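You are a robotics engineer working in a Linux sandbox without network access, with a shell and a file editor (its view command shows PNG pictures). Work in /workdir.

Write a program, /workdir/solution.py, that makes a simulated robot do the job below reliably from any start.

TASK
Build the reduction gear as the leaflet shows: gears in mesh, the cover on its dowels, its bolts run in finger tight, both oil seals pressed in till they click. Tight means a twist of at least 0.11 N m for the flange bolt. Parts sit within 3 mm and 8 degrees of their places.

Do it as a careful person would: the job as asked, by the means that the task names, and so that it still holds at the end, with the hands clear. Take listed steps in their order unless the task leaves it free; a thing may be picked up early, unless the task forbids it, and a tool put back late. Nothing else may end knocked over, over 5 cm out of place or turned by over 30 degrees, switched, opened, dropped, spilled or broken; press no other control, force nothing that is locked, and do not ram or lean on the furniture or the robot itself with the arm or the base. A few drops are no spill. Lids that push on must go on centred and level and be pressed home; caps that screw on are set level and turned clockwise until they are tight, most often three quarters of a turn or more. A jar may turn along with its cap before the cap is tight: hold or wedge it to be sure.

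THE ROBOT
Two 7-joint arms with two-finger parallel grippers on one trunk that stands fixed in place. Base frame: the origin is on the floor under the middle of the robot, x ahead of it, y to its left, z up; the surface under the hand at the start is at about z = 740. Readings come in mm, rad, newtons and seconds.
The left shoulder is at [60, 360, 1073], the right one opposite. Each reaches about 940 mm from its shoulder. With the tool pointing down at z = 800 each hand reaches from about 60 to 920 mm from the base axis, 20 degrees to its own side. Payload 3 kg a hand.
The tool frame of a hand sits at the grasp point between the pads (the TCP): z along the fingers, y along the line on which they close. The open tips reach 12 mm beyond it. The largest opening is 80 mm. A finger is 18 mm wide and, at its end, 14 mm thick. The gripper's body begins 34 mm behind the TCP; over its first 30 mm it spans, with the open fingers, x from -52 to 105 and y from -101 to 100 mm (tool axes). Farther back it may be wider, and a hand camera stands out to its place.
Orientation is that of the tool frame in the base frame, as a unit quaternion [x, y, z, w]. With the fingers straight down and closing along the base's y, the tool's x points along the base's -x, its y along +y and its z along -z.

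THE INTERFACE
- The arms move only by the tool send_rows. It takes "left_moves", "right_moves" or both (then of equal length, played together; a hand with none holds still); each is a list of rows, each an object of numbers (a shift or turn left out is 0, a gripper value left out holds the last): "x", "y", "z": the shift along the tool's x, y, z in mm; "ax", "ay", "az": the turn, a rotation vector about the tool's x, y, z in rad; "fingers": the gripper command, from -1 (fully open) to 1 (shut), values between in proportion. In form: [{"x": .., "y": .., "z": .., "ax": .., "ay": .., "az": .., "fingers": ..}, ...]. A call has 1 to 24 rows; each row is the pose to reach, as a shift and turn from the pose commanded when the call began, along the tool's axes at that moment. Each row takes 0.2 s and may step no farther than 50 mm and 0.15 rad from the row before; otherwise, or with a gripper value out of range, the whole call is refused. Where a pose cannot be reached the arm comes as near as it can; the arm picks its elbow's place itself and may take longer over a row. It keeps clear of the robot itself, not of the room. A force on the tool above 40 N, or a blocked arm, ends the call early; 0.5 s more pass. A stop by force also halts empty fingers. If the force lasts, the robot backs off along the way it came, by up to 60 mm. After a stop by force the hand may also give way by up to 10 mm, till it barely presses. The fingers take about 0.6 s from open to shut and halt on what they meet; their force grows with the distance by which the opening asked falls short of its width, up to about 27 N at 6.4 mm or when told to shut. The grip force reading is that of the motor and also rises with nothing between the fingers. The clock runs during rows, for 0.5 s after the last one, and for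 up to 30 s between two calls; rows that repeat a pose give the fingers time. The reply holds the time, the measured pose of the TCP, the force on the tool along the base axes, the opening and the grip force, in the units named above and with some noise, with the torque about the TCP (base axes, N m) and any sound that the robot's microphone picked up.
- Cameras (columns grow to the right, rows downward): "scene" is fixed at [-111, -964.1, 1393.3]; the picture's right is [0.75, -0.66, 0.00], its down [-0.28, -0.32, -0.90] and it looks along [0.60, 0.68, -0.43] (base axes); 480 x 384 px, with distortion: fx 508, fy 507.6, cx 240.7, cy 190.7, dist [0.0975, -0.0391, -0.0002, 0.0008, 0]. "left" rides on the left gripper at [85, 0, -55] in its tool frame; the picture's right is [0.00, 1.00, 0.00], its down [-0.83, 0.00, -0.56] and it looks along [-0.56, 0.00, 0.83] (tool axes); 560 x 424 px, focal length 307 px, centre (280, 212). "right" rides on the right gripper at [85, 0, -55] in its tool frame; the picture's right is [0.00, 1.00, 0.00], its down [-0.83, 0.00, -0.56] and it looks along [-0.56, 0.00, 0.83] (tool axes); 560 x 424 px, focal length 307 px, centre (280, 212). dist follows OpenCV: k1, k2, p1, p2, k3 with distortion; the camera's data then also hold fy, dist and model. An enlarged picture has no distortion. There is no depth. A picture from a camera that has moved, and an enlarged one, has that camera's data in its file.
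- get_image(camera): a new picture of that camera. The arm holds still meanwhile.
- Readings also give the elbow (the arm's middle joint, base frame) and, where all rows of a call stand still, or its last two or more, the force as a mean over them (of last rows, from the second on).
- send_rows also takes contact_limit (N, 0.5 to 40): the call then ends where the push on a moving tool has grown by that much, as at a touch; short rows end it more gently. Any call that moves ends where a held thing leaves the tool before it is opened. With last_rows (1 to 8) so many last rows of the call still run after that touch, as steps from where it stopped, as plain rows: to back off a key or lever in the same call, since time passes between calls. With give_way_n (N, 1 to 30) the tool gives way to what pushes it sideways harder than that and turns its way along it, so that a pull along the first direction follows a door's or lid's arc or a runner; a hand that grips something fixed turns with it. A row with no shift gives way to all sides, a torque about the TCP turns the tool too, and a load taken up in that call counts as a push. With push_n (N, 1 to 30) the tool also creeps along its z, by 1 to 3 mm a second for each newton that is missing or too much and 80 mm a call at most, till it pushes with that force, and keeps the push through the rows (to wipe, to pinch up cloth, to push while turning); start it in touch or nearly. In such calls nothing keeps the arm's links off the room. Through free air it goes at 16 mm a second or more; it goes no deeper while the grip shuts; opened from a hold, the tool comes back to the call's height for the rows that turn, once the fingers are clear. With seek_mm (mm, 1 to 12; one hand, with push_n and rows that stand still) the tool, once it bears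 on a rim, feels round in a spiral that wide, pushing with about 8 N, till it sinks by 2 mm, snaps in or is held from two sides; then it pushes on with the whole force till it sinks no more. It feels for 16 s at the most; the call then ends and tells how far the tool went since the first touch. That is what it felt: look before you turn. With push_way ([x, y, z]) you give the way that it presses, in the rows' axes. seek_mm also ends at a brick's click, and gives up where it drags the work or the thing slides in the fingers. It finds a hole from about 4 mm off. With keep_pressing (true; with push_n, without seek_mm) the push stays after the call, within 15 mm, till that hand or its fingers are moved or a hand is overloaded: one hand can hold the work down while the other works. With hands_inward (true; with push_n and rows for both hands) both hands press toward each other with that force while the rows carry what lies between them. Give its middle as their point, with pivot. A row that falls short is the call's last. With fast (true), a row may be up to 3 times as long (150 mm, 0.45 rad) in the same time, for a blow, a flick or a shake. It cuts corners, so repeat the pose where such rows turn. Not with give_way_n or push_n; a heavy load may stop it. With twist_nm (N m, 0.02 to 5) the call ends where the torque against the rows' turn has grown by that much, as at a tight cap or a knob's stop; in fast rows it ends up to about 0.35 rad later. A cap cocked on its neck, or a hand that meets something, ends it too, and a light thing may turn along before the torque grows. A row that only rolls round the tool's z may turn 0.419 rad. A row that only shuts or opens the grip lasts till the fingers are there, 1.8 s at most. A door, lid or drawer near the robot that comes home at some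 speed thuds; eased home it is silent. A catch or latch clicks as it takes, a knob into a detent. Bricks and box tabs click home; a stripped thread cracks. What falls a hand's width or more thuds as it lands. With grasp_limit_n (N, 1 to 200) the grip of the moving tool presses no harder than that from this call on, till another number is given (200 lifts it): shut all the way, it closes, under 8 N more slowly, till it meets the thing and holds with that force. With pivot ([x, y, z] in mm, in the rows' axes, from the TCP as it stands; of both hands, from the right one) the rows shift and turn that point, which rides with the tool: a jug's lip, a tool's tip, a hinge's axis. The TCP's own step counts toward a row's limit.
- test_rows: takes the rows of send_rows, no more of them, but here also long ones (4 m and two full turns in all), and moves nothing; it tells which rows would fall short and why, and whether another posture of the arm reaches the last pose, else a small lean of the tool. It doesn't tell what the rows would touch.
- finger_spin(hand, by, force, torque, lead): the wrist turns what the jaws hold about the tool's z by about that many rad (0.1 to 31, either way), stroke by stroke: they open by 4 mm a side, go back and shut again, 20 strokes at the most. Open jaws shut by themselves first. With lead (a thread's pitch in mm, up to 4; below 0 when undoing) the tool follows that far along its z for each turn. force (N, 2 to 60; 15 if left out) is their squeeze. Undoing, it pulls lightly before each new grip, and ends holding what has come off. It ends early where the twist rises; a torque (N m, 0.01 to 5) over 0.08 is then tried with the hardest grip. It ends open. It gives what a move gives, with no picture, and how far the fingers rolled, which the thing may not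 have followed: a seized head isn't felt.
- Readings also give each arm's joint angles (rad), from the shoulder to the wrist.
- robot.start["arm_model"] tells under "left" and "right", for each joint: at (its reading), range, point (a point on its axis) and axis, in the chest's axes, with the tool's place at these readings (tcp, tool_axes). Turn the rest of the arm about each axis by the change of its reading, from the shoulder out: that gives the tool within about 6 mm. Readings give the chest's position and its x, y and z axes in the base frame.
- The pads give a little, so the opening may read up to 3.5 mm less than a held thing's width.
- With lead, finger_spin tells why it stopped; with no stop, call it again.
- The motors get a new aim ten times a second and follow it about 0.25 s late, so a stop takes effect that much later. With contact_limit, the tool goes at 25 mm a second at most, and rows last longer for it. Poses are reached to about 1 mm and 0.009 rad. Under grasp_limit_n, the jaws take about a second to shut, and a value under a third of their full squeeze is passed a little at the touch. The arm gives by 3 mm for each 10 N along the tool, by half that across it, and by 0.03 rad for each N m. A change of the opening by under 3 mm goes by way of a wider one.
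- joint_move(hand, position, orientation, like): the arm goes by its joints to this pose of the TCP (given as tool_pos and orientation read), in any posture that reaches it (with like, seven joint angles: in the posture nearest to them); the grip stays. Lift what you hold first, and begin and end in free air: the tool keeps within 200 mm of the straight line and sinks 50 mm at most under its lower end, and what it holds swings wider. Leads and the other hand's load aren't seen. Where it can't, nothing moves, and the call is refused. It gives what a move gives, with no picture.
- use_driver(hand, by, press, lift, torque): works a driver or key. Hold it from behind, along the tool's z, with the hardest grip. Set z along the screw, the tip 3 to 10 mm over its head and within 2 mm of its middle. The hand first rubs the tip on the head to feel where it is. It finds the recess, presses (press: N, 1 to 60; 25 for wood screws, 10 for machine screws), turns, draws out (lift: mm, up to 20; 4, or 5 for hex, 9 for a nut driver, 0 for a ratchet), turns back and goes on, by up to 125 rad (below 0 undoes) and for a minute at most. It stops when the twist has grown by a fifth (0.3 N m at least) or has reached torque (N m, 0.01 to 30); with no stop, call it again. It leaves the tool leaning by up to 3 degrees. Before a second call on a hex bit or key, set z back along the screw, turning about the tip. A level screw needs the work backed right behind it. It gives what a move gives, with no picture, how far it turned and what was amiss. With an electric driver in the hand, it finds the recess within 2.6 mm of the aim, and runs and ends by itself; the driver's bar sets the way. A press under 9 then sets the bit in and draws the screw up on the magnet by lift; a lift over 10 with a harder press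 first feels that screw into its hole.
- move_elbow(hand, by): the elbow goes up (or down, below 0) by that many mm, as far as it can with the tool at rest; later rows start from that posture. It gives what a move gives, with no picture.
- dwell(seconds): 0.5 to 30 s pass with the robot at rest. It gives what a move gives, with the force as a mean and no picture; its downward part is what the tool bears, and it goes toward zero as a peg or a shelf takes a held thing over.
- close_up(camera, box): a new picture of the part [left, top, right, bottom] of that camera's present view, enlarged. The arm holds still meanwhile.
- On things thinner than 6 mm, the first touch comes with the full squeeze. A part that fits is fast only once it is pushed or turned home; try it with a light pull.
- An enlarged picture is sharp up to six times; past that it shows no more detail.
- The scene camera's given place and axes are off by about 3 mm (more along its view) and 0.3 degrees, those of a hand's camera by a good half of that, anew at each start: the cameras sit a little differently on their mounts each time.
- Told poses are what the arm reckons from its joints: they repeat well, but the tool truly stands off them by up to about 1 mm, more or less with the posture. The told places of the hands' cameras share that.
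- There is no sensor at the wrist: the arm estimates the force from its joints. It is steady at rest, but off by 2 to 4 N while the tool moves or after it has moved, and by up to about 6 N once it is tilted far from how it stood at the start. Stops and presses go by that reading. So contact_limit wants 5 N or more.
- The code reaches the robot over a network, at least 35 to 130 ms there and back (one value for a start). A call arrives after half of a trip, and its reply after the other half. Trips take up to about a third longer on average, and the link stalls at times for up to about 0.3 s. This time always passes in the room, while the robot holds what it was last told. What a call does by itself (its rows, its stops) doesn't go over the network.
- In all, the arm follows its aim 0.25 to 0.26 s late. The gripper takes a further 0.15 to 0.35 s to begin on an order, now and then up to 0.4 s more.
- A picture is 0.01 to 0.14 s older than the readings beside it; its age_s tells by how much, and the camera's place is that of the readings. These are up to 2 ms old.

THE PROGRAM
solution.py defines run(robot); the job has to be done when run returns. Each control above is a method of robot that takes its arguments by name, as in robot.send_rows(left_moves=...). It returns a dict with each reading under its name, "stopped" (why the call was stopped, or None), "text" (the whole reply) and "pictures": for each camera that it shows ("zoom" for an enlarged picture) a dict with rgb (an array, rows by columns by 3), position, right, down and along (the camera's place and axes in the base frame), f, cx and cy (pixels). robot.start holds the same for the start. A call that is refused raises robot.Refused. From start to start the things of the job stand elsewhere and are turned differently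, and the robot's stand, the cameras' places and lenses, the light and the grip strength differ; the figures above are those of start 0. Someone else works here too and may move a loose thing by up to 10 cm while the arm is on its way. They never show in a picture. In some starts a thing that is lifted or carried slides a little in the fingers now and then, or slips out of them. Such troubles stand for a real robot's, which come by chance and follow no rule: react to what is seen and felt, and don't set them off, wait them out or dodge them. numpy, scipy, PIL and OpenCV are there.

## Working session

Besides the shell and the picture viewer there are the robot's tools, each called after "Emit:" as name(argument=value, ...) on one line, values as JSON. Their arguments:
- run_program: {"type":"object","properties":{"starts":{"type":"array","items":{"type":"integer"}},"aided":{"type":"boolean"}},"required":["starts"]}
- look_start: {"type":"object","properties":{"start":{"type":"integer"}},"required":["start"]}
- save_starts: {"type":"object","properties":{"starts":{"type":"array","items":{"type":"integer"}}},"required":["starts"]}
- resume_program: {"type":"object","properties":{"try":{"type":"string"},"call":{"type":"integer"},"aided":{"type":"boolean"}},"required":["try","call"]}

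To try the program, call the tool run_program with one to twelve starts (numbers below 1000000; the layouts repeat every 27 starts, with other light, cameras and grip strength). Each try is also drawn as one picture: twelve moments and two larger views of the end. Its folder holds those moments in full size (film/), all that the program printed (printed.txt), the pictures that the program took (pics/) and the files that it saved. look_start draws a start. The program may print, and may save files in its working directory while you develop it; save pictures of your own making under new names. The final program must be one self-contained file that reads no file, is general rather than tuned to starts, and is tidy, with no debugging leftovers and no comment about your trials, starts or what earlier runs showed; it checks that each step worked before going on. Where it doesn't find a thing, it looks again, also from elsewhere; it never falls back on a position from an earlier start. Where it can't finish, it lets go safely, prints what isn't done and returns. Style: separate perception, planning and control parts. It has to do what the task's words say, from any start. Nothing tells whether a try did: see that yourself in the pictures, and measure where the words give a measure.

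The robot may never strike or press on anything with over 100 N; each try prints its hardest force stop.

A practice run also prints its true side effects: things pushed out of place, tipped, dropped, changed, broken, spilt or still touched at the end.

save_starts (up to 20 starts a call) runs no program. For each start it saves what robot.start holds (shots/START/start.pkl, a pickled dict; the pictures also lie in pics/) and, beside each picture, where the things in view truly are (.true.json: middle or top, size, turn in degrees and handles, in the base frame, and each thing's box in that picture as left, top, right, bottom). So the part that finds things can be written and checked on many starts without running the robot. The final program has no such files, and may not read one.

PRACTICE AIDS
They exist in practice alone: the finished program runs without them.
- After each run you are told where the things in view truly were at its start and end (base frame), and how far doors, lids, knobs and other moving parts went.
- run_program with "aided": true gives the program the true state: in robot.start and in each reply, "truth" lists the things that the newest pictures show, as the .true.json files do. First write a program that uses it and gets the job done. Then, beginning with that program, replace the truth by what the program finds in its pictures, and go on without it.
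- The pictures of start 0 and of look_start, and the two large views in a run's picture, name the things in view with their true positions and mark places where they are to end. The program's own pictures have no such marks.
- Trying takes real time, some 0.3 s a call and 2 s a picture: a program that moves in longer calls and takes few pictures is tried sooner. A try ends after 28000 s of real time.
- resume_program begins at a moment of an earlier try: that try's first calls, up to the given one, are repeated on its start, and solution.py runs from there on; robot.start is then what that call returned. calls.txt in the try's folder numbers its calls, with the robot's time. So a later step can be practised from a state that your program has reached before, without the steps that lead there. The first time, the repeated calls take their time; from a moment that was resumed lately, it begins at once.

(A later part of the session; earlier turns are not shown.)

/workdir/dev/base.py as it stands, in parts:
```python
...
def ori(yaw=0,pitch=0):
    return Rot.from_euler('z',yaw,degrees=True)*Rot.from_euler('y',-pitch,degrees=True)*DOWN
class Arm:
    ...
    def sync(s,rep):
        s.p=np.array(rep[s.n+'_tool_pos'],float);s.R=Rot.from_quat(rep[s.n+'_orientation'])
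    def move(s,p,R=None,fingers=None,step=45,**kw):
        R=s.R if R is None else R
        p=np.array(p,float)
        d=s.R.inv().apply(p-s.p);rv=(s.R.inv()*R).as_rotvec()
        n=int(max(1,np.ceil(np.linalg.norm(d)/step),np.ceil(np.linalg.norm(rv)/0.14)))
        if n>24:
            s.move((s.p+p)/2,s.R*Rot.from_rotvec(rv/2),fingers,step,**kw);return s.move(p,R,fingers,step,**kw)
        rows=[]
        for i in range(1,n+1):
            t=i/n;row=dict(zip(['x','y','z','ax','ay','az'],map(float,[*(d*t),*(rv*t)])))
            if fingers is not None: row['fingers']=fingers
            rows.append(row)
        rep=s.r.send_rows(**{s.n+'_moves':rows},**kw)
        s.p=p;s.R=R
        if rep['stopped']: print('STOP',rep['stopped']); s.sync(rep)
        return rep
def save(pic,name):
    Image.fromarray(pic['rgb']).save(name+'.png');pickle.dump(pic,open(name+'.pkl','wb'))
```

Emit:
run_program(starts=[0], aided=true)

```text
start 0: the program ran to its end; ended at 6 s after 8 calls; force stops 0; side effects: none; picture: runs/003_start0/film.png
truly, at the start (base frame, mm): shaft bearing middle [620.0, 62.0, 745.0], turned -61.0 degrees; shaft bearing middle [682.0, 181.0, 745.0], turned -107.0 degrees; shaft bearing middle [765.0, 180.0, 745.0], turned -81.0 degrees; shaft bearing middle [700.0, 246.0, 745.0], turned -123.0 degrees; shaft bearing middle [587.0, 311.0, 745.0], turned -123.0 degrees; shaft bearing middle [625.0, 213.0, 745.0], turned -109.0 degrees; long pinion shaft middle [826.0, 296.0, 788.0], turned -86.0 degrees; short pinion shaft middle [835.0, 173.0, 771.0], turned -86.0 degrees; output shaft middle [830.0, 235.0, 788.0], turned -86.0 degrees; large gear middle [680.0, 426.0, 747.0], turned -55.0 degrees; large gear middle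 [858.0, 432.0, 747.0], turned -112.0 degrees; spacer sleeve middle [868.0, -373.0, 747.0], turned -71.0 degrees; gear cover middle [828.0, -247.0, 776.0], turned -88.0 degrees; dowel pin middle [683.0, -183.0, 758.0], turned -85.0 degrees; dowel pin middle [687.0, -226.0, 758.0], turned -85.0 degrees; flange bolt middle [729.0, -294.0, 779.0], turned -119.0 degrees
truly, at the end (base frame, mm): shaft bearing middle [620.0, 62.0, 745.0], turned -61.0 degrees; shaft bearing middle [682.0, 181.0, 745.0], turned -107.0 degrees; shaft bearing middle [765.0, 180.0, 745.0], turned -81.0 degrees; shaft bearing middle [700.0, 246.0, 745.0], turned -123.0 degrees; shaft bearing middle [587.0, 311.0, 745.0], turned -123.0 degrees; shaft bearing middle [625.0, 213.0, 745.0], turned -109.0 degrees; long pinion shaft middle [826.0, 296.0, 788.0], turned -86.0 degrees; short pinion shaft middle [835.0, 173.0, 771.0], turned -86.0 degrees; output shaft middle [830.0, 235.0, 788.0], turned -86.0 degrees; large gear middle [680.0, 426.0, 747.0], turned -55.0 degrees; large gear middle [858.0, 432.0, 747.0], turned -112.0 degrees; spacer sleeve middle [868.0, -373.0, 747.0], turned -71.0 degrees; gear cover middle [828.0, -247.0, 776.0], turned -88.0 degrees; dowel pin middle [683.0, -183.0, 758.0], turned -85.0 degrees; dowel pin middle [687.0, -226.0, 758.0], turned -85.0 degrees; flange bolt middle [729.0, -294.0, 779.0], turned -119.0 degrees
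 -0.023, 0.848, 0.038]
left_elbow: [69.8, 365.1, 1399.1]
right_tool_pos: [760.1, -31.5, 1000.3]
right_orientation: [0.001, 0.985, 0.0, 0.174]
right_ft_force: [-0.1, 0.2, -0.2]
right_torque: [-0.1, 0.11, -0.13]
right_finger_gap: 80.0
right_gripper_force: 0.1
right_joint angles: [0.417, 0.618, 0.058, 1.456, -0.271, 0.77, 0.627]
right_elbow: [287.1, -254.1, 1282.8]
right joints allow a turn about the tool's z of: [1.92, -4.538]
chest position: [-0.0, 0.0, 1073.0]
chest axes: [[1.0, 0.0, 0.0], [0.0, 1.0, 0.0], [0.0, 0.0, 1.0]] dict_keys(['stopped', 'text', 'time_s', 'left_tool_pos', 'left_orientation', 'left_ft_force', 'left_torque', 'left_finger_gap', 'left_gripper_force', 'left_joint angles', 'left_elbow', 'right_tool_pos', 'right_orientation', 'right_ft_force', 'right_torque', 'right_finger_gap', 'right_gripper_force', 'right_joint angles', 'right_elbow', "right joints allow a turn about the tool's z of", 'chest position', 'chest axes', 'truth', 'pictures']) dict_keys([])
taken
1.00 times; it has an f, cx and cy of its own {'position': array([ 661.2,  -31.3, 1021.9]), 'right': array([2.6e-03, 1.0e+00, 6.0e-04]), 'down': array([ 0.5849, -0.002 ,  0.811 ]), 'along': array([ 0.811 , -0.0017, -0.5849]), 'f': 307.4, 'cx': 280.0, 'cy': 212.0, 'age_s': 0.025, 'rgb': (424, 560, 3)}
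2.65 times; it has an f, cx and cy of its own {'position': array([ 661.2,  -31.3, 1021.9]), 'right': array([2.6e-03, 1.0e+00, 6.0e-04]), 'down': array([ 0.5846, -0.002 ,  0.8113]), 'along': array([ 0.8113, -0.0017, -0.5846]), 'f': 814.5, 'cx': 518.5, 'cy': 296.8, 'age_s': 0.029, 'rgb': (424, 560, 3)}
2.65 times; it has an f, cx and cy of its own {'position': array([ 661.2,  -31.3, 1022. ]), 'right': array([2.5e-03, 1.0e+00, 6.0e-04]), 'down': array([ 0.5846, -0.0019,  0.8113]), 'along': array([ 0.8113, -0.0017, -0.5846]), 'f': 814.5, 'cx': 41.5, 'cy': 296.8, 'age_s': 0.028, 'rgb': (424, 560, 3)}
2.65 times; it has an f, cx and cy of its own {'position': array([ 661.2,  -31.3, 1022.1]), 'right': array([2.6e-03, 1.0e+00, 6.0e-04]), 'down': array([ 0.5846, -0.002 ,  0.8113]), 'along': array([ 0.8113, -0.0017, -0.5846]), 'f': 814.5, 'cx': 518.5, 'cy': -47.7, 'age_s': 0.051, 'rgb': (424, 560, 3)}
2.65 times; it has an f, cx and cy of its own {'position': array([ 661.2,  -31.3, 1022.1]), 'right': array([2.6e-03, 1.0e+00, 6.0e-04]), 'down': array([ 0.5846, -0.002 ,  0.8113]), 'along': array([ 0.8113, -0.0017, -0.5846]), 'f': 814.5, 'cx': 41.5, 'cy': -47.7, 'age_s': 0.025, 'rgb': (424, 560, 3)}
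```

```bash
cd /workdir && ls -R runs/003_start0; cat runs/003_start0/calls.txt; head -c 3000 runs/003_start0/printed.txt
```

```text
runs/003_start0:
calls.txt
film
film.png
leaf.pkl
leaf.png
pics
printed.txt
solution.py
z0.pkl
z0.png
z1.pkl
z1.png
z2.pkl
z2.png
z3.pkl
z3.png
z4.pkl
z4.png

runs/003_start0/film:
00_0s.png
01_0s.png
02_0s.png
03_5s.png
04_5s.png
05_5s.png
06_5s.png
07_5s.png
08_5s.png
09_6s.png
10_6s.png
11_6s.png

runs/003_start0/pics:
000_left.json
000_left.png
000_right.json
000_right.png
000_scene.json
000_scene.png
003_right.json
003_right.png
004_zoom.json
004_zoom.png
005_zoom.json
005_zoom.png
006_zoom.json
006_zoom.png
007_zoom.json
007_zoom.png
009_zoom.json
009_zoom.png
1 1.4 s send_rows
2 4.0 s send_rows
3 4.1 s get_image
4 4.4 s close_up
5 4.6 s close_up
6 4.9 s close_up
7 5.2 s close_up
8 5.5 s close_up
['Refused', 'start']
[{'name': 'shaft bearing', 'centre': [620.0, 62.0, 745.0], 'size': [32.0, 32.0, 10.0], 'yaw': -61.0, 'tilt': 0, 'foot_top_z': [740.0, 750.0]}, {'name': 'shaft bearing', 'centre': [682.0, 181.0, 745.0], 'size': [32.0, 32.0, 10.0], 'yaw': -107.0, 'tilt': 0, 'foot_top_z': [740.0, 750.0]}, {'name': 'shaft bearing', 'centre': [765.0, 180.0, 745.0], 'size': [32.0, 32.0, 10.0], 'yaw': -81.0, 'tilt': 0, 'foot_top_z': [740.0, 750.0]}, {'name': 'shaft bearing', 'centre': [700.0, 246.0, 745.0], 'size': [32.0, 32.0, 10.0], 'yaw': -123.0, 'tilt': 0, 'foot_top_z': [740.0, 750.0]}, {'name': 'shaft bearing', 'centre': [587.0, 311.0, 745.0], 'size': [32.0, 32.0, 10.0], 'yaw': -123.0, 'tilt': 0, 'foot_top_z': [740.0, 750.0]}, {'name': 'shaft bearing', 'centre': [625.0, 213.0, 745.0], 'size': [32.0, 32.0, 10.0], 'yaw': -109.0, 'tilt': 0, 'foot_top_z': [740.0, 750.0]}, {'name': 'long pinion shaft', 'centre': [826.0, 296.0, 788.0], 'size':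 [27.0, 27.0, 88.0], 'yaw': -86.0, 'tilt': 0, 'foot_top_z': [744.0, 832.0]}, {'name': 'short pinion shaft', 'centre': [835.0, 173.0, 771.0], 'size': [27.0, 27.0, 53.0], 'yaw': -86.0, 'tilt': 0, 'foot_top_z': [744.0, 797.0]}, {'name': 'output shaft', 'centre': [830.0, 235.0, 788.0], 'size': [20.0, 20.0, 88.0], 'yaw': -86.0, 'tilt': 0, 'foot_top_z': [744.0, 832.0]}, {'name': 'large gear', 'centre': [680.0, 426.0, 747.0], 'size': [56.0, 55.0, 15.0], 'yaw': -55.0, 'tilt': 0, 'foot_top_z': [740.0, 755.0]}, {'name': 'large gear', 'centre': [858.0, 432.0, 747.0], 'size': [56.0, 55.0, 15.0], 'yaw': -112.0, 'tilt': 0, 'foot_top_z': [740.0, 755.0]}, {'name': 'spacer sleeve', 'centre': [868.0, -373.0, 747.0], 'size': [18.0, 18.0, 15.0], 'yaw': -71.0, 'tilt': 0, 'foot_top_z': [740.0, 755.0]}, {'name': 'gear cover', 'centre': [828.0, -247.0, 776.0], 'size': [173.0, 100.0, 72.0], 'yaw': -88.0, 'tilt': 0, 'foot_top_z': [740.0, 812.0]}, {'name': 'dowel pin', 'centre': [683.0, -183.0, 758.0], 'size': [8.0, 8.0, 28.0], 'yaw': -85.0, 'tilt': 0, 'foot_top_z': [744.0, 772.0]}, {'name': 'dowel pin', 'centre': [687.0, -226.0, 758.0], 'size': [8.0, 8.0, 28.0], 'yaw': -85.0, 'tilt': 0, 'foot_top_z': [744.0, 772.0]}, {'name': 'flange bolt', 'centre': [729.0, -294.0, 779.0], 'size': [17.0, 17.0, 70.0], 'yaw': -119.0, 'tilt': 0, 'foot_top_z': [744.0, 814.0]}]
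time_s: 4.0
left_tool_pos: [500.0, 350.3, 1000.2]
left_orientation: [0.0, 1.0, 0.0, 0.0]
left_ft_force: [-0.9, 0.6, 0.9]
left_torque: [-0.01, -0.05, 0.08]
left_finger_gap: 80.0
left_gripper_force: 0.1
left_joint angles: [0.099, -0.225, -0.077, 2.52, -0.023, 0.848, 0.038]
left_elbow: [69.8, 365.1, 1399.1]
right_tool_pos: [760.1, -31.5, 1000.3]
right_orientation: [0.001, 0.985, 0.0, 0.174]
right_ft_force: [-0.1, 0.2, -0.2]
right_torque: [-0.1, 0.11, -0.13]
right_finger_gap: 80.0
right_gripper_force: 0.1
right_joint angles: [0.417, 0.618, 0.058, 1.456, -0.271, 0.77, 0.627]
right_elbow: [287.1, -254.1, 1282.8]
right joints allow a turn about the tool's z of: [1.92, -4.538]
chest position:
```

View /workdir/runs/003_start0/film.png

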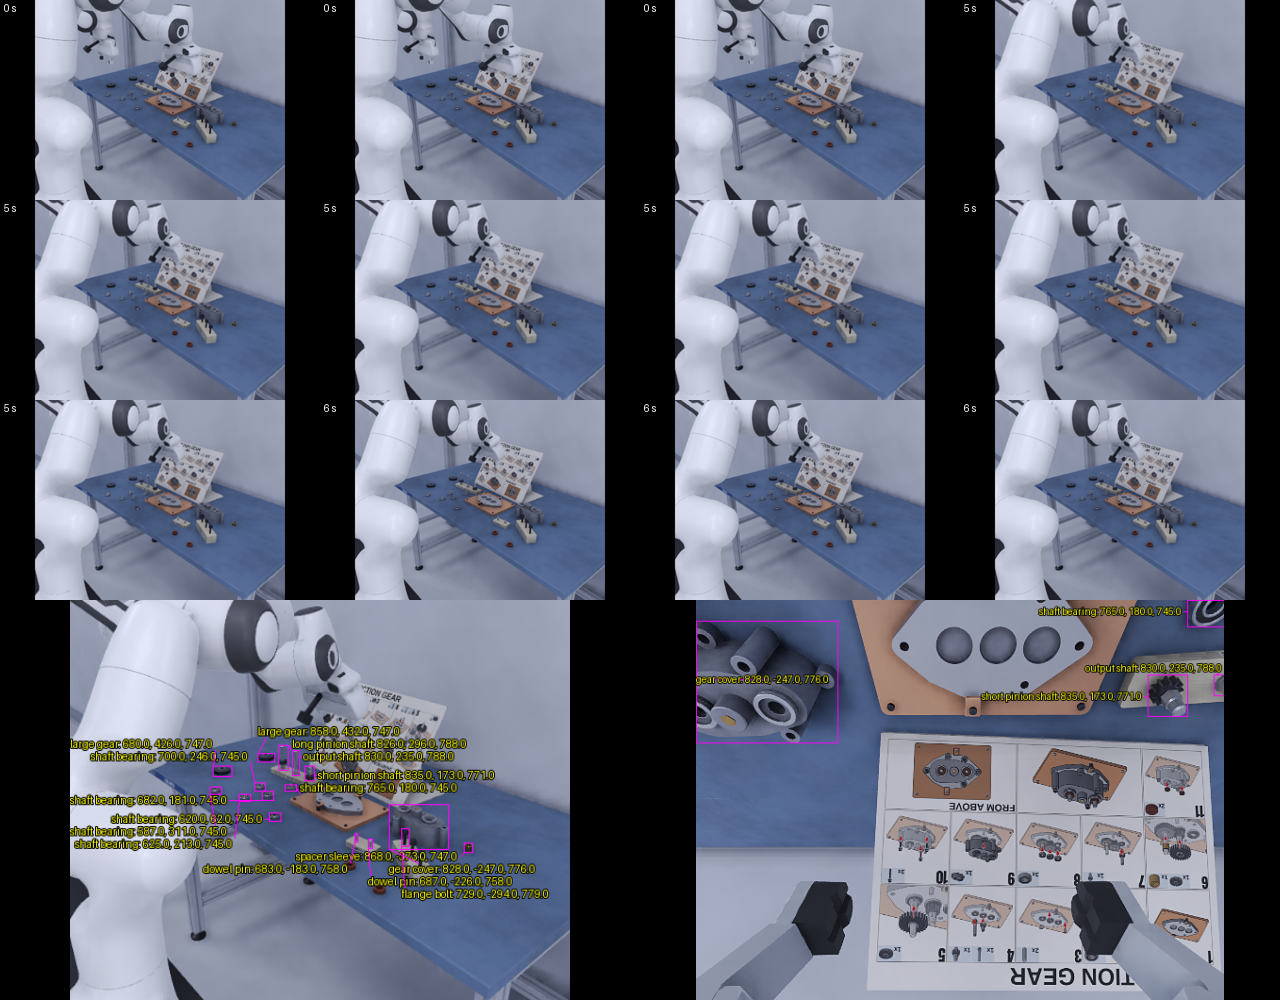

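```bash
cd /workdir && cat dev/base.py > solution.py; cat >> solution.py <<'E'
def run(robot):
    R=Arm(robot,'right');L=Arm(robot,'left')
    L.move([500,400,1000])
    rep=R.move([740,50,1050],ori(0,28))
    rep=robot.get_image(camera='right')
    save(rep['pictures']['right'],'leaf')
    k=0
    for y in [50,120,190,260]:
        for x in [110,220,330]:
            rep=robot.close_up(camera='right',box=[x,y,x+120,y+91]);z=rep['pictures']['zoom']
            save(z,f'z{k:02d}');k+=1
E
```

```text
(no output)
```

Emit:
run_program(starts=[0])

```text
start 0: the program ran to its end; ended at 8 s after 15 calls; force stops 0; side effects: none; picture: runs/004_start0/film.png
truly, at the start (base frame, mm): shaft bearing middle [620.0, 62.0, 745.0], turned -61.0 degrees; shaft bearing middle [682.0, 181.0, 745.0], turned -107.0 degrees; shaft bearing middle [765.0, 180.0, 745.0], turned -81.0 degrees; shaft bearing middle [700.0, 246.0, 745.0], turned -123.0 degrees; shaft bearing middle [587.0, 311.0, 745.0], turned -123.0 degrees; shaft bearing middle [625.0, 213.0, 745.0], turned -109.0 degrees; long pinion shaft middle [826.0, 296.0, 788.0], turned -86.0 degrees; short pinion shaft middle [835.0, 173.0, 771.0], turned -86.0 degrees; output shaft middle [830.0, 235.0, 788.0], turned -86.0 degrees; large gear middle [680.0, 426.0, 747.0], turned -55.0 degrees; large gear middle [858.0, 432.0, 747.0], turned -112.0 degrees; spacer sleeve middle [868.0, -373.0, 747.0], turned -71.0 degrees; gear cover middle [828.0, -247.0, 776.0], turned -88.0 degrees; dowel pin middle [683.0, -183.0, 758.0], turned -85.0 degrees; dowel pin middle [687.0, -226.0, 758.0], turned -85.0 degrees; flange bolt middle [729.0, -294.0, 779.0], turned -119.0 degrees
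truly, at the end (base frame, mm): shaft bearing middle [620.0, 62.0, 745.0], turned -61.0 degrees; shaft bearing middle [682.0, 181.0, 745.0], turned -107.0 degrees; shaft bearing middle [765.0, 180.0, 745.0], turned -81.0 degrees; shaft bearing middle [700.0, 246.0, 745.0], turned -123.0 degrees; shaft bearing middle [587.0, 311.0, 745.0], turned -123.0 degrees; shaft bearing middle [625.0, 213.0, 745.0], turned -109.0 degrees; long pinion shaft middle [826.0, 296.0, 788.0], turned -86.0 degrees; short pinion shaft middle [835.0, 173.0, 771.0], turned -86.0 degrees; output shaft middle [830.0, 235.0, 788.0], turned -86.0 degrees; large gear middle [680.0, 426.0, 747.0], turned -55.0 degrees; large gear middle [858.0, 432.0, 747.0], turned -112.0 degrees; spacer sleeve middle [868.0, -373.0, 747.0], turned -71.0 degrees; gear cover middle [828.0, -247.0, 776.0], turned -88.0 degrees; dowel pin middle [683.0, -183.0, 758.0], turned -85.0 degrees; dowel pin middle [687.0, -226.0, 758.0], turned -85.0 degrees; flange bolt middle [729.0, -294.0, 779.0], turned -119.0 degrees
```

```bash
cd /workdir && python3 - <<'E'
from PIL import Image
import numpy as np
d='runs/004_start0/'
Image.open(d+'leaf.png').rotate(180).resize((1120,848)).save('dev/a.png')
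ims=[np.array(Image.open(d+f'z{k:02d}.png')) for k in range(12)]
m=np.vstack([np.hstack(ims[3*r:3*r+3]) for r in range(4)])[::-1,::-1]
Image.fromarray(m).save('dev/b.png')
E
```

```text
(no output)
```

View /workdir/dev/b.png

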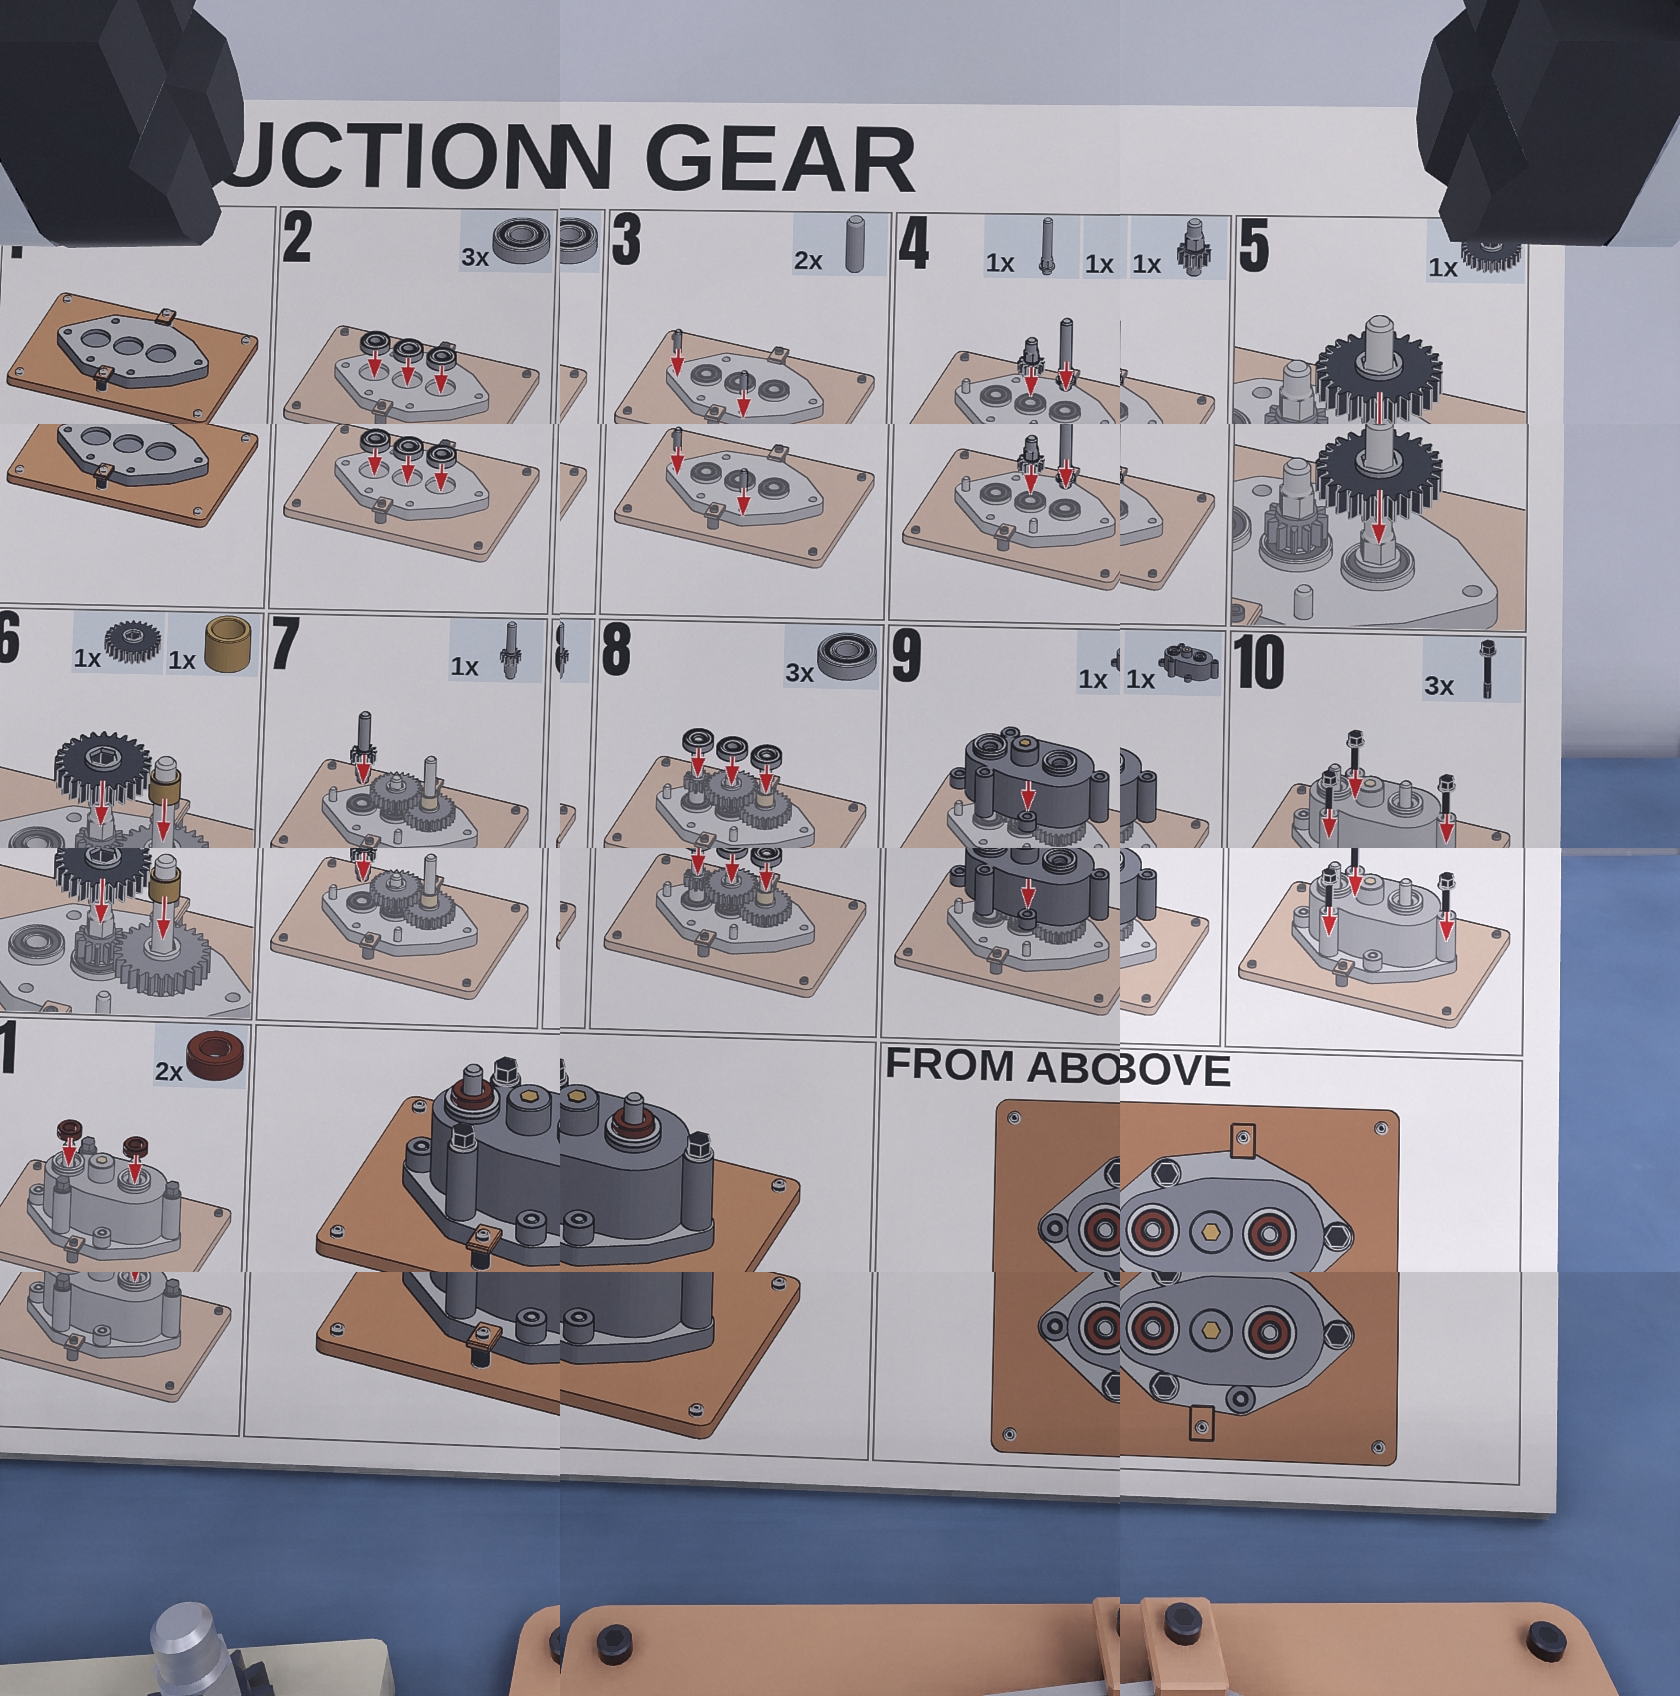

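```bash
cd /workdir && cat >> dev/base.py <<'E'
def project(pic,P):
    d=np.asarray(P,float)-pic['position']
    z=d@pic['along']
    return np.stack([pic['cx']+pic['f']*(d@pic['right'])/z,pic['cy']+pic['f']*(d@pic['down'])/z],-1)
def camof(arm):
    return dict(position=arm.p+arm.R.apply([85,0,-55]),right=arm.R.apply([0,1,0]),down=arm.R.apply([-.828,0,-.561]),along=arm.R.apply([-.561,0,.828]),f=307.4,cx=280,cy=212)
def zoom(robot,arm,P,size,name):
    c=camof(arm);u=project(c,P);dist=(np.array(P)-c['position'])@c['along']
    h=max(size*307.4/dist/2,35.4);w=h*560/424
    u=np.clip(u,[w,h],[560-w,424-h])
    rep=robot.close_up(camera=arm.n,box=[float(u[0]-w),float(u[1]-h),float(u[0]+w),float(u[1]+h)])
    save(rep['pictures']['zoom'],name);return rep['pictures']['zoom']
def aim(arm,P,dist,yaw=0,pitch=0,fingers=None):
    R=ori(yaw,pitch)
    cam=np.array(P)-dist*R.apply([-.561,0,.828])
    return arm.move(cam-R.apply([85,0,-55]),R,fingers=fingers)
E
cat dev/base.py > solution.py; cat >> solution.py <<'E'
def run(robot):
    R=Arm(robot,'right');L=Arm(robot,'left')
    L.move([560,300,950])
    # side views of the left parts
    aim(L,[830,235,790],230,0,25)
    save(robot.get_image(camera='left')['pictures']['left'],'l_full')
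    zoom(robot,L,[826,296,790],100,'long');zoom(robot,L,[835,173,775],65,'short');zoom(robot,L,[830,235,790],100,'out')
    zoom(robot,L,[826,296,780],50,'long2');zoom(robot,L,[830,235,760],50,'out2')
    L.move([600,400,950],ori())
    aim(L,[680,426,750],200,0,-20);zoom(robot,L,[680,426,750],65,'gear_top')
    aim(L,[680,426,750],200,0,15);zoom(robot,L,[680,426,750],65,'gear_side')
    aim(L,[587,311,745],200,0,-20);zoom(robot,L,[587,311,745],40,'bear_top')
    aim(L,[587,311,745],200,0,15);zoom(robot,L,[587,311,745],40,'bear_side')
    L.move([500,400,1000],ori())
    aim(R,[790,-10,765],260,0,-30);zoom(robot,R,[790,-10,765],170,'base_top')
    aim(R,[790,-10,765],230,0,15);zoom(robot,R,[790,-10,765],150,'base_side');zoom(robot,R,[790,-10,765],50,'base_side2')
    aim(R,[828,-247,790],260,0,-30);zoom(robot,R,[828,-247,790],150,'cover_top')
    aim(R,[828,-247,790],260,0,20);zoom(robot,R,[828,-247,790],150,'cover_side');zoom(robot,R,[715,-330,790],90,'bolts');zoom(robot,R,[868,-373,747],30,'sleeve')
    aim(R,[683,-200,760],200,0,15);zoom(robot,R,[685,-205,760],65,'dowels')
    aim(R,[590,-240,745],200,0,0);save(robot.get_image(camera='right')['pictures']['right'],'r_full');zoom(robot,R,[593,-245,745],60,'seal')
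    R.move([640,-230,1000],ori())
    rep=R.move([800,50,1020],ori(0,20))
    save(robot.get_image(camera='right')['pictures']['right'],'leaf')
E
```

```text
(no output)
```

Emit:
run_program(starts=[0])

```text
start 0: the program ran to its end; ended at 37 s after 37 calls; force stops 0; side effects: none; picture: runs/005_start0/film.png
truly, at the start (base frame, mm): shaft bearing middle [620.0, 62.0, 745.0], turned -61.0 degrees; shaft bearing middle [682.0, 181.0, 745.0], turned -107.0 degrees; shaft bearing middle [765.0, 180.0, 745.0], turned -81.0 degrees; shaft bearing middle [700.0, 246.0, 745.0], turned -123.0 degrees; shaft bearing middle [587.0, 311.0, 745.0], turned -123.0 degrees; shaft bearing middle [625.0, 213.0, 745.0], turned -109.0 degrees; long pinion shaft middle [826.0, 296.0, 788.0], turned -86.0 degrees; short pinion shaft middle [835.0, 173.0, 771.0], turned -86.0 degrees; output shaft middle [830.0, 235.0, 788.0], turned -86.0 degrees; large gear middle [680.0, 426.0, 747.0], turned -55.0 degrees; large gear middle [858.0, 432.0, 747.0], turned -112.0 degrees; spacer sleeve middle [868.0, -373.0, 747.0], turned -71.0 degrees; gear cover middle [828.0, -247.0, 776.0], turned -88.0 degrees; dowel pin middle [683.0, -183.0, 758.0], turned -85.0 degrees; dowel pin middle [687.0, -226.0, 758.0], turned -85.0 degrees; flange bolt middle [729.0, -294.0, 779.0], turned -119.0 degrees
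truly, at the end (base frame, mm): shaft bearing middle [620.0, 62.0, 745.0], turned -61.0 degrees; shaft bearing middle [682.0, 181.0, 745.0], turned -107.0 degrees; shaft bearing middle [765.0, 180.0, 745.0], turned -81.0 degrees; shaft bearing middle [700.0, 246.0, 745.0], turned -123.0 degrees; shaft bearing middle [587.0, 311.0, 745.0], turned -123.0 degrees; shaft bearing middle [625.0, 213.0, 745.0], turned -109.0 degrees; long pinion shaft middle [826.0, 296.0, 788.0], turned -86.0 degrees; short pinion shaft middle [835.0, 173.0, 771.0], turned -86.0 degrees; output shaft middle [830.0, 235.0, 788.0], turned -86.0 degrees; large gear middle [680.0, 426.0, 747.0], turned -55.0 degrees; large gear middle [858.0, 432.0, 747.0], turned -112.0 degrees; spacer sleeve middle [868.0, -373.0, 747.0], turned -71.0 degrees; gear cover middle [828.0, -247.0, 776.0], turned -88.0 degrees; dowel pin middle [683.0, -183.0, 758.0], turned -85.0 degrees; dowel pin middle [687.0, -226.0, 758.0], turned -85.0 degrees; flange bolt middle [729.0, -294.0, 779.0], turned -119.0 degrees
```

```bash
cd /workdir && cat > dev/mont.py <<'E'
import sys,numpy as np,cv2,glob,os
from PIL import Image
# usage: mont.py out cols scale files...
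out,cols,scale=sys.argv[1],int(sys.argv[2]),float(sys.argv[3])
ims=[]
for f in sys.argv[4:]:
    rot=f.endswith('@');f=f.rstrip('@')
    im=np.array(Image.open(f).convert('RGB'))
    if rot: im=im[::-1,::-1].copy()
    im=cv2.resize(im,None,fx=scale,fy=scale,interpolation=cv2.INTER_AREA if scale<1 else cv2.INTER_CUBIC)
    cv2.putText(im,os.path.basename(f)[:-4],(4,14),0,0.5,(255,255,0),1);ims.append(im)
H=max(i.shape[0] for i in ims);W=max(i.shape[1] for i in ims)
rows=(len(ims)+cols-1)//cols
M=np.zeros((rows*H,cols*W,3),np.uint8)
for k,i in enumerate(ims): M[k//cols*H:k//cols*H+i.shape[0],k%cols*W:k%cols*W+i.shape[1]]=i
Image.fromarray(M).save(out)
E
d=$(ls -d runs/* | tail -1); cd $d; python3 ../../dev/mont.py ../../dev/a.png 3 1 long.png@ short.png@ out.png@ long2.png@ out2.png@ gear_top.png@ gear_side.png@ bear_top.png@ bear_side.png@; python3 ../../dev/mont.py ../../dev/b.png 3 1 base_top.png@ base_side.png@ base_side2.png@ cover_top.png@ cover_side.png@ bolts.png@ sleeve.png@ dowels.png@ seal.png@
```

```text
(no output)
```

View /workdir/dev/a.png

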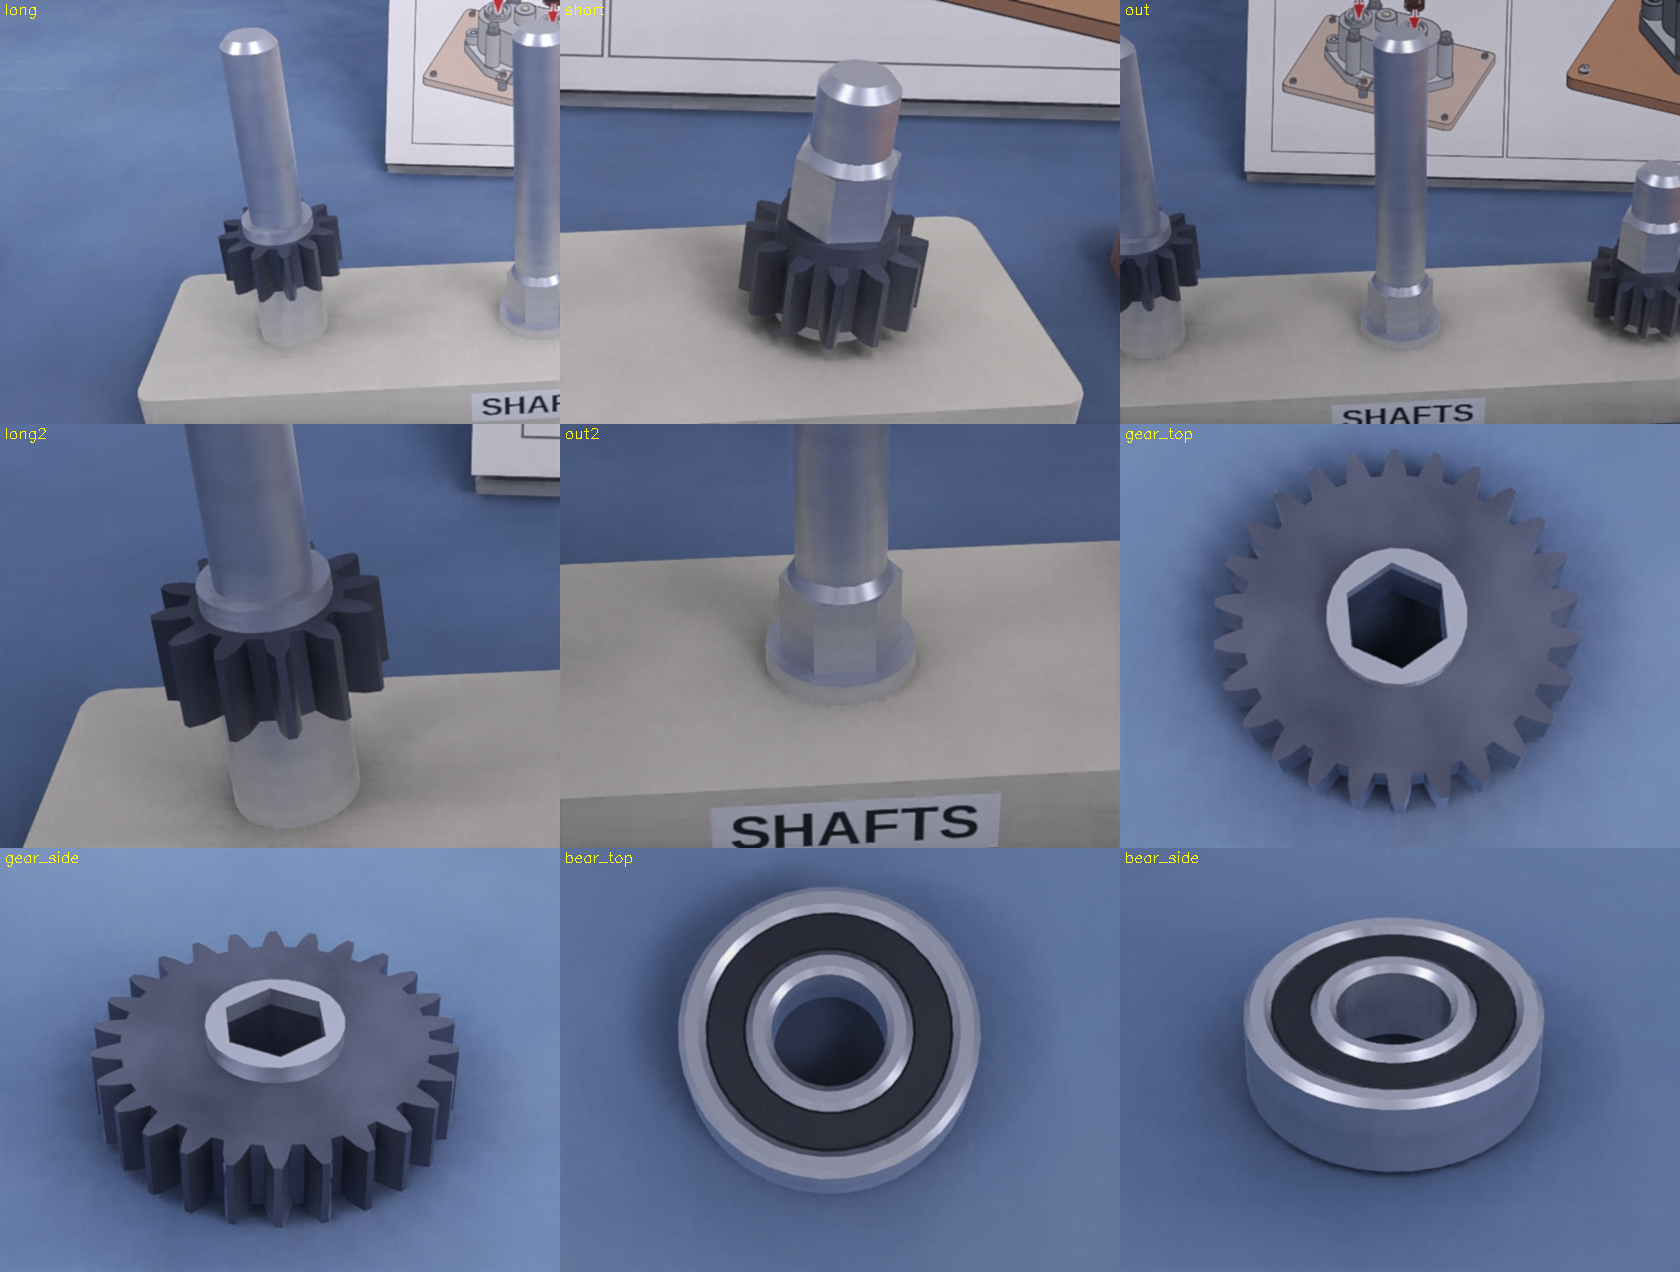

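View /workdir/dev/b.png

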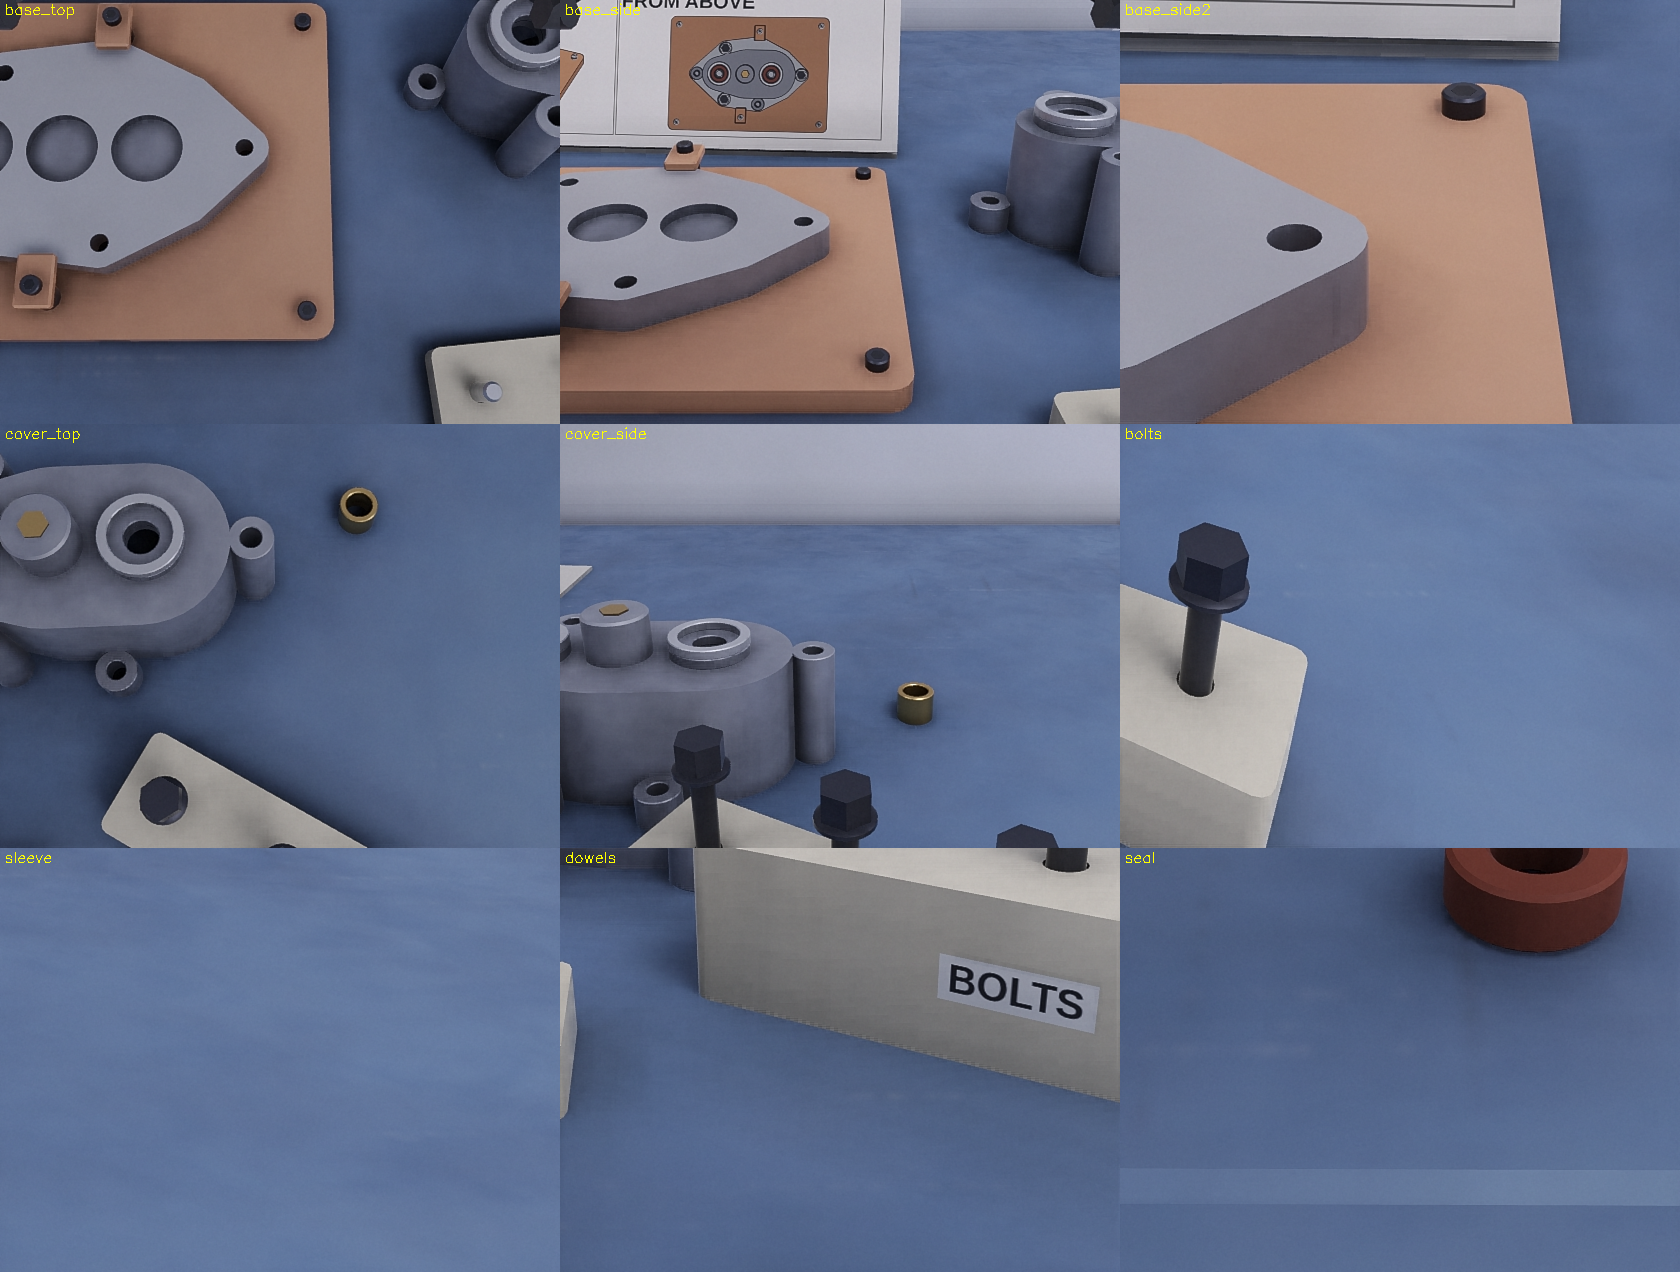

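```bash
cd /workdir && python3 - <<'E'
import re
s=open('dev/base.py').read()
s=s.replace("""        if rep['stopped']: print('STOP',rep['stopped']); s.sync(rep)
""","""        err=np.linalg.norm(np.array(rep[s.n+'_tool_pos'])-p)
        if rep['stopped'] or err>4: print('STOP',rep['stopped'],p,'\\n',rep['text']); s.sync(rep)
""")
open('dev/base.py','w').write(s)
E
cat dev/base.py > solution.py; cat >> solution.py <<'E'
def run(robot):
    R=Arm(robot,'right');L=Arm(robot,'left')
    L.move([500,400,1000],ori())
    B=[765,20,765]
    aim(R,B,260,0,0);zoom(robot,R,B,150,'base0')
    aim(R,B,260,60,0);zoom(robot,R,B,170,'base1')
    aim(R,B,260,-50,0);zoom(robot,R,B,170,'base2')
    aim(R,B,260,0,20);zoom(robot,R,B,150,'base3')
    C=[828,-247,790]
    aim(R,C,260,0,0);zoom(robot,R,C,150,'cover0')
    aim(R,C,260,60,0);zoom(robot,R,C,150,'cover1')
    aim(R,C,260,-50,0);zoom(robot,R,C,150,'cover2')
    aim(R,C,260,0,25);zoom(robot,R,C,150,'cover3');zoom(robot,R,[715,-330,790],90,'bolts');zoom(robot,R,[868,-373,747],30,'sleeve')
    aim(R,[683,-200,760],200,0,15);zoom(robot,R,[685,-205,760],65,'dowels')
    aim(R,[590,-240,745],200,0,0);save(robot.get_image(camera='right')['pictures']['right'],'r_full');zoom(robot,R,[593,-245,745],60,'seal')
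    R.move([600,-150,950],ori(),fingers=0)
    aim(L,[600,-150,990],330,-90,50)
    zoom(robot,L,[580,-150,1000],220,'grip0')
    R.move([600,-150,950],ori(90))
    zoom(robot,L,[600,-150,1000],220,'grip1')
    L.move([500,400,1000],ori())
    print(robot.test_rows(right_moves=[dict(x=0,y=0,z=100),dict(x=-150,y=-200,z=100),dict(x=-250,y=-200,z=100)]))
    rep=R.move([820,50,900],ori(90));print(rep['text'])
    rep=R.move(R.p+[0,0,10]);print(rep['text'])
E
```

```text
(no output)
```

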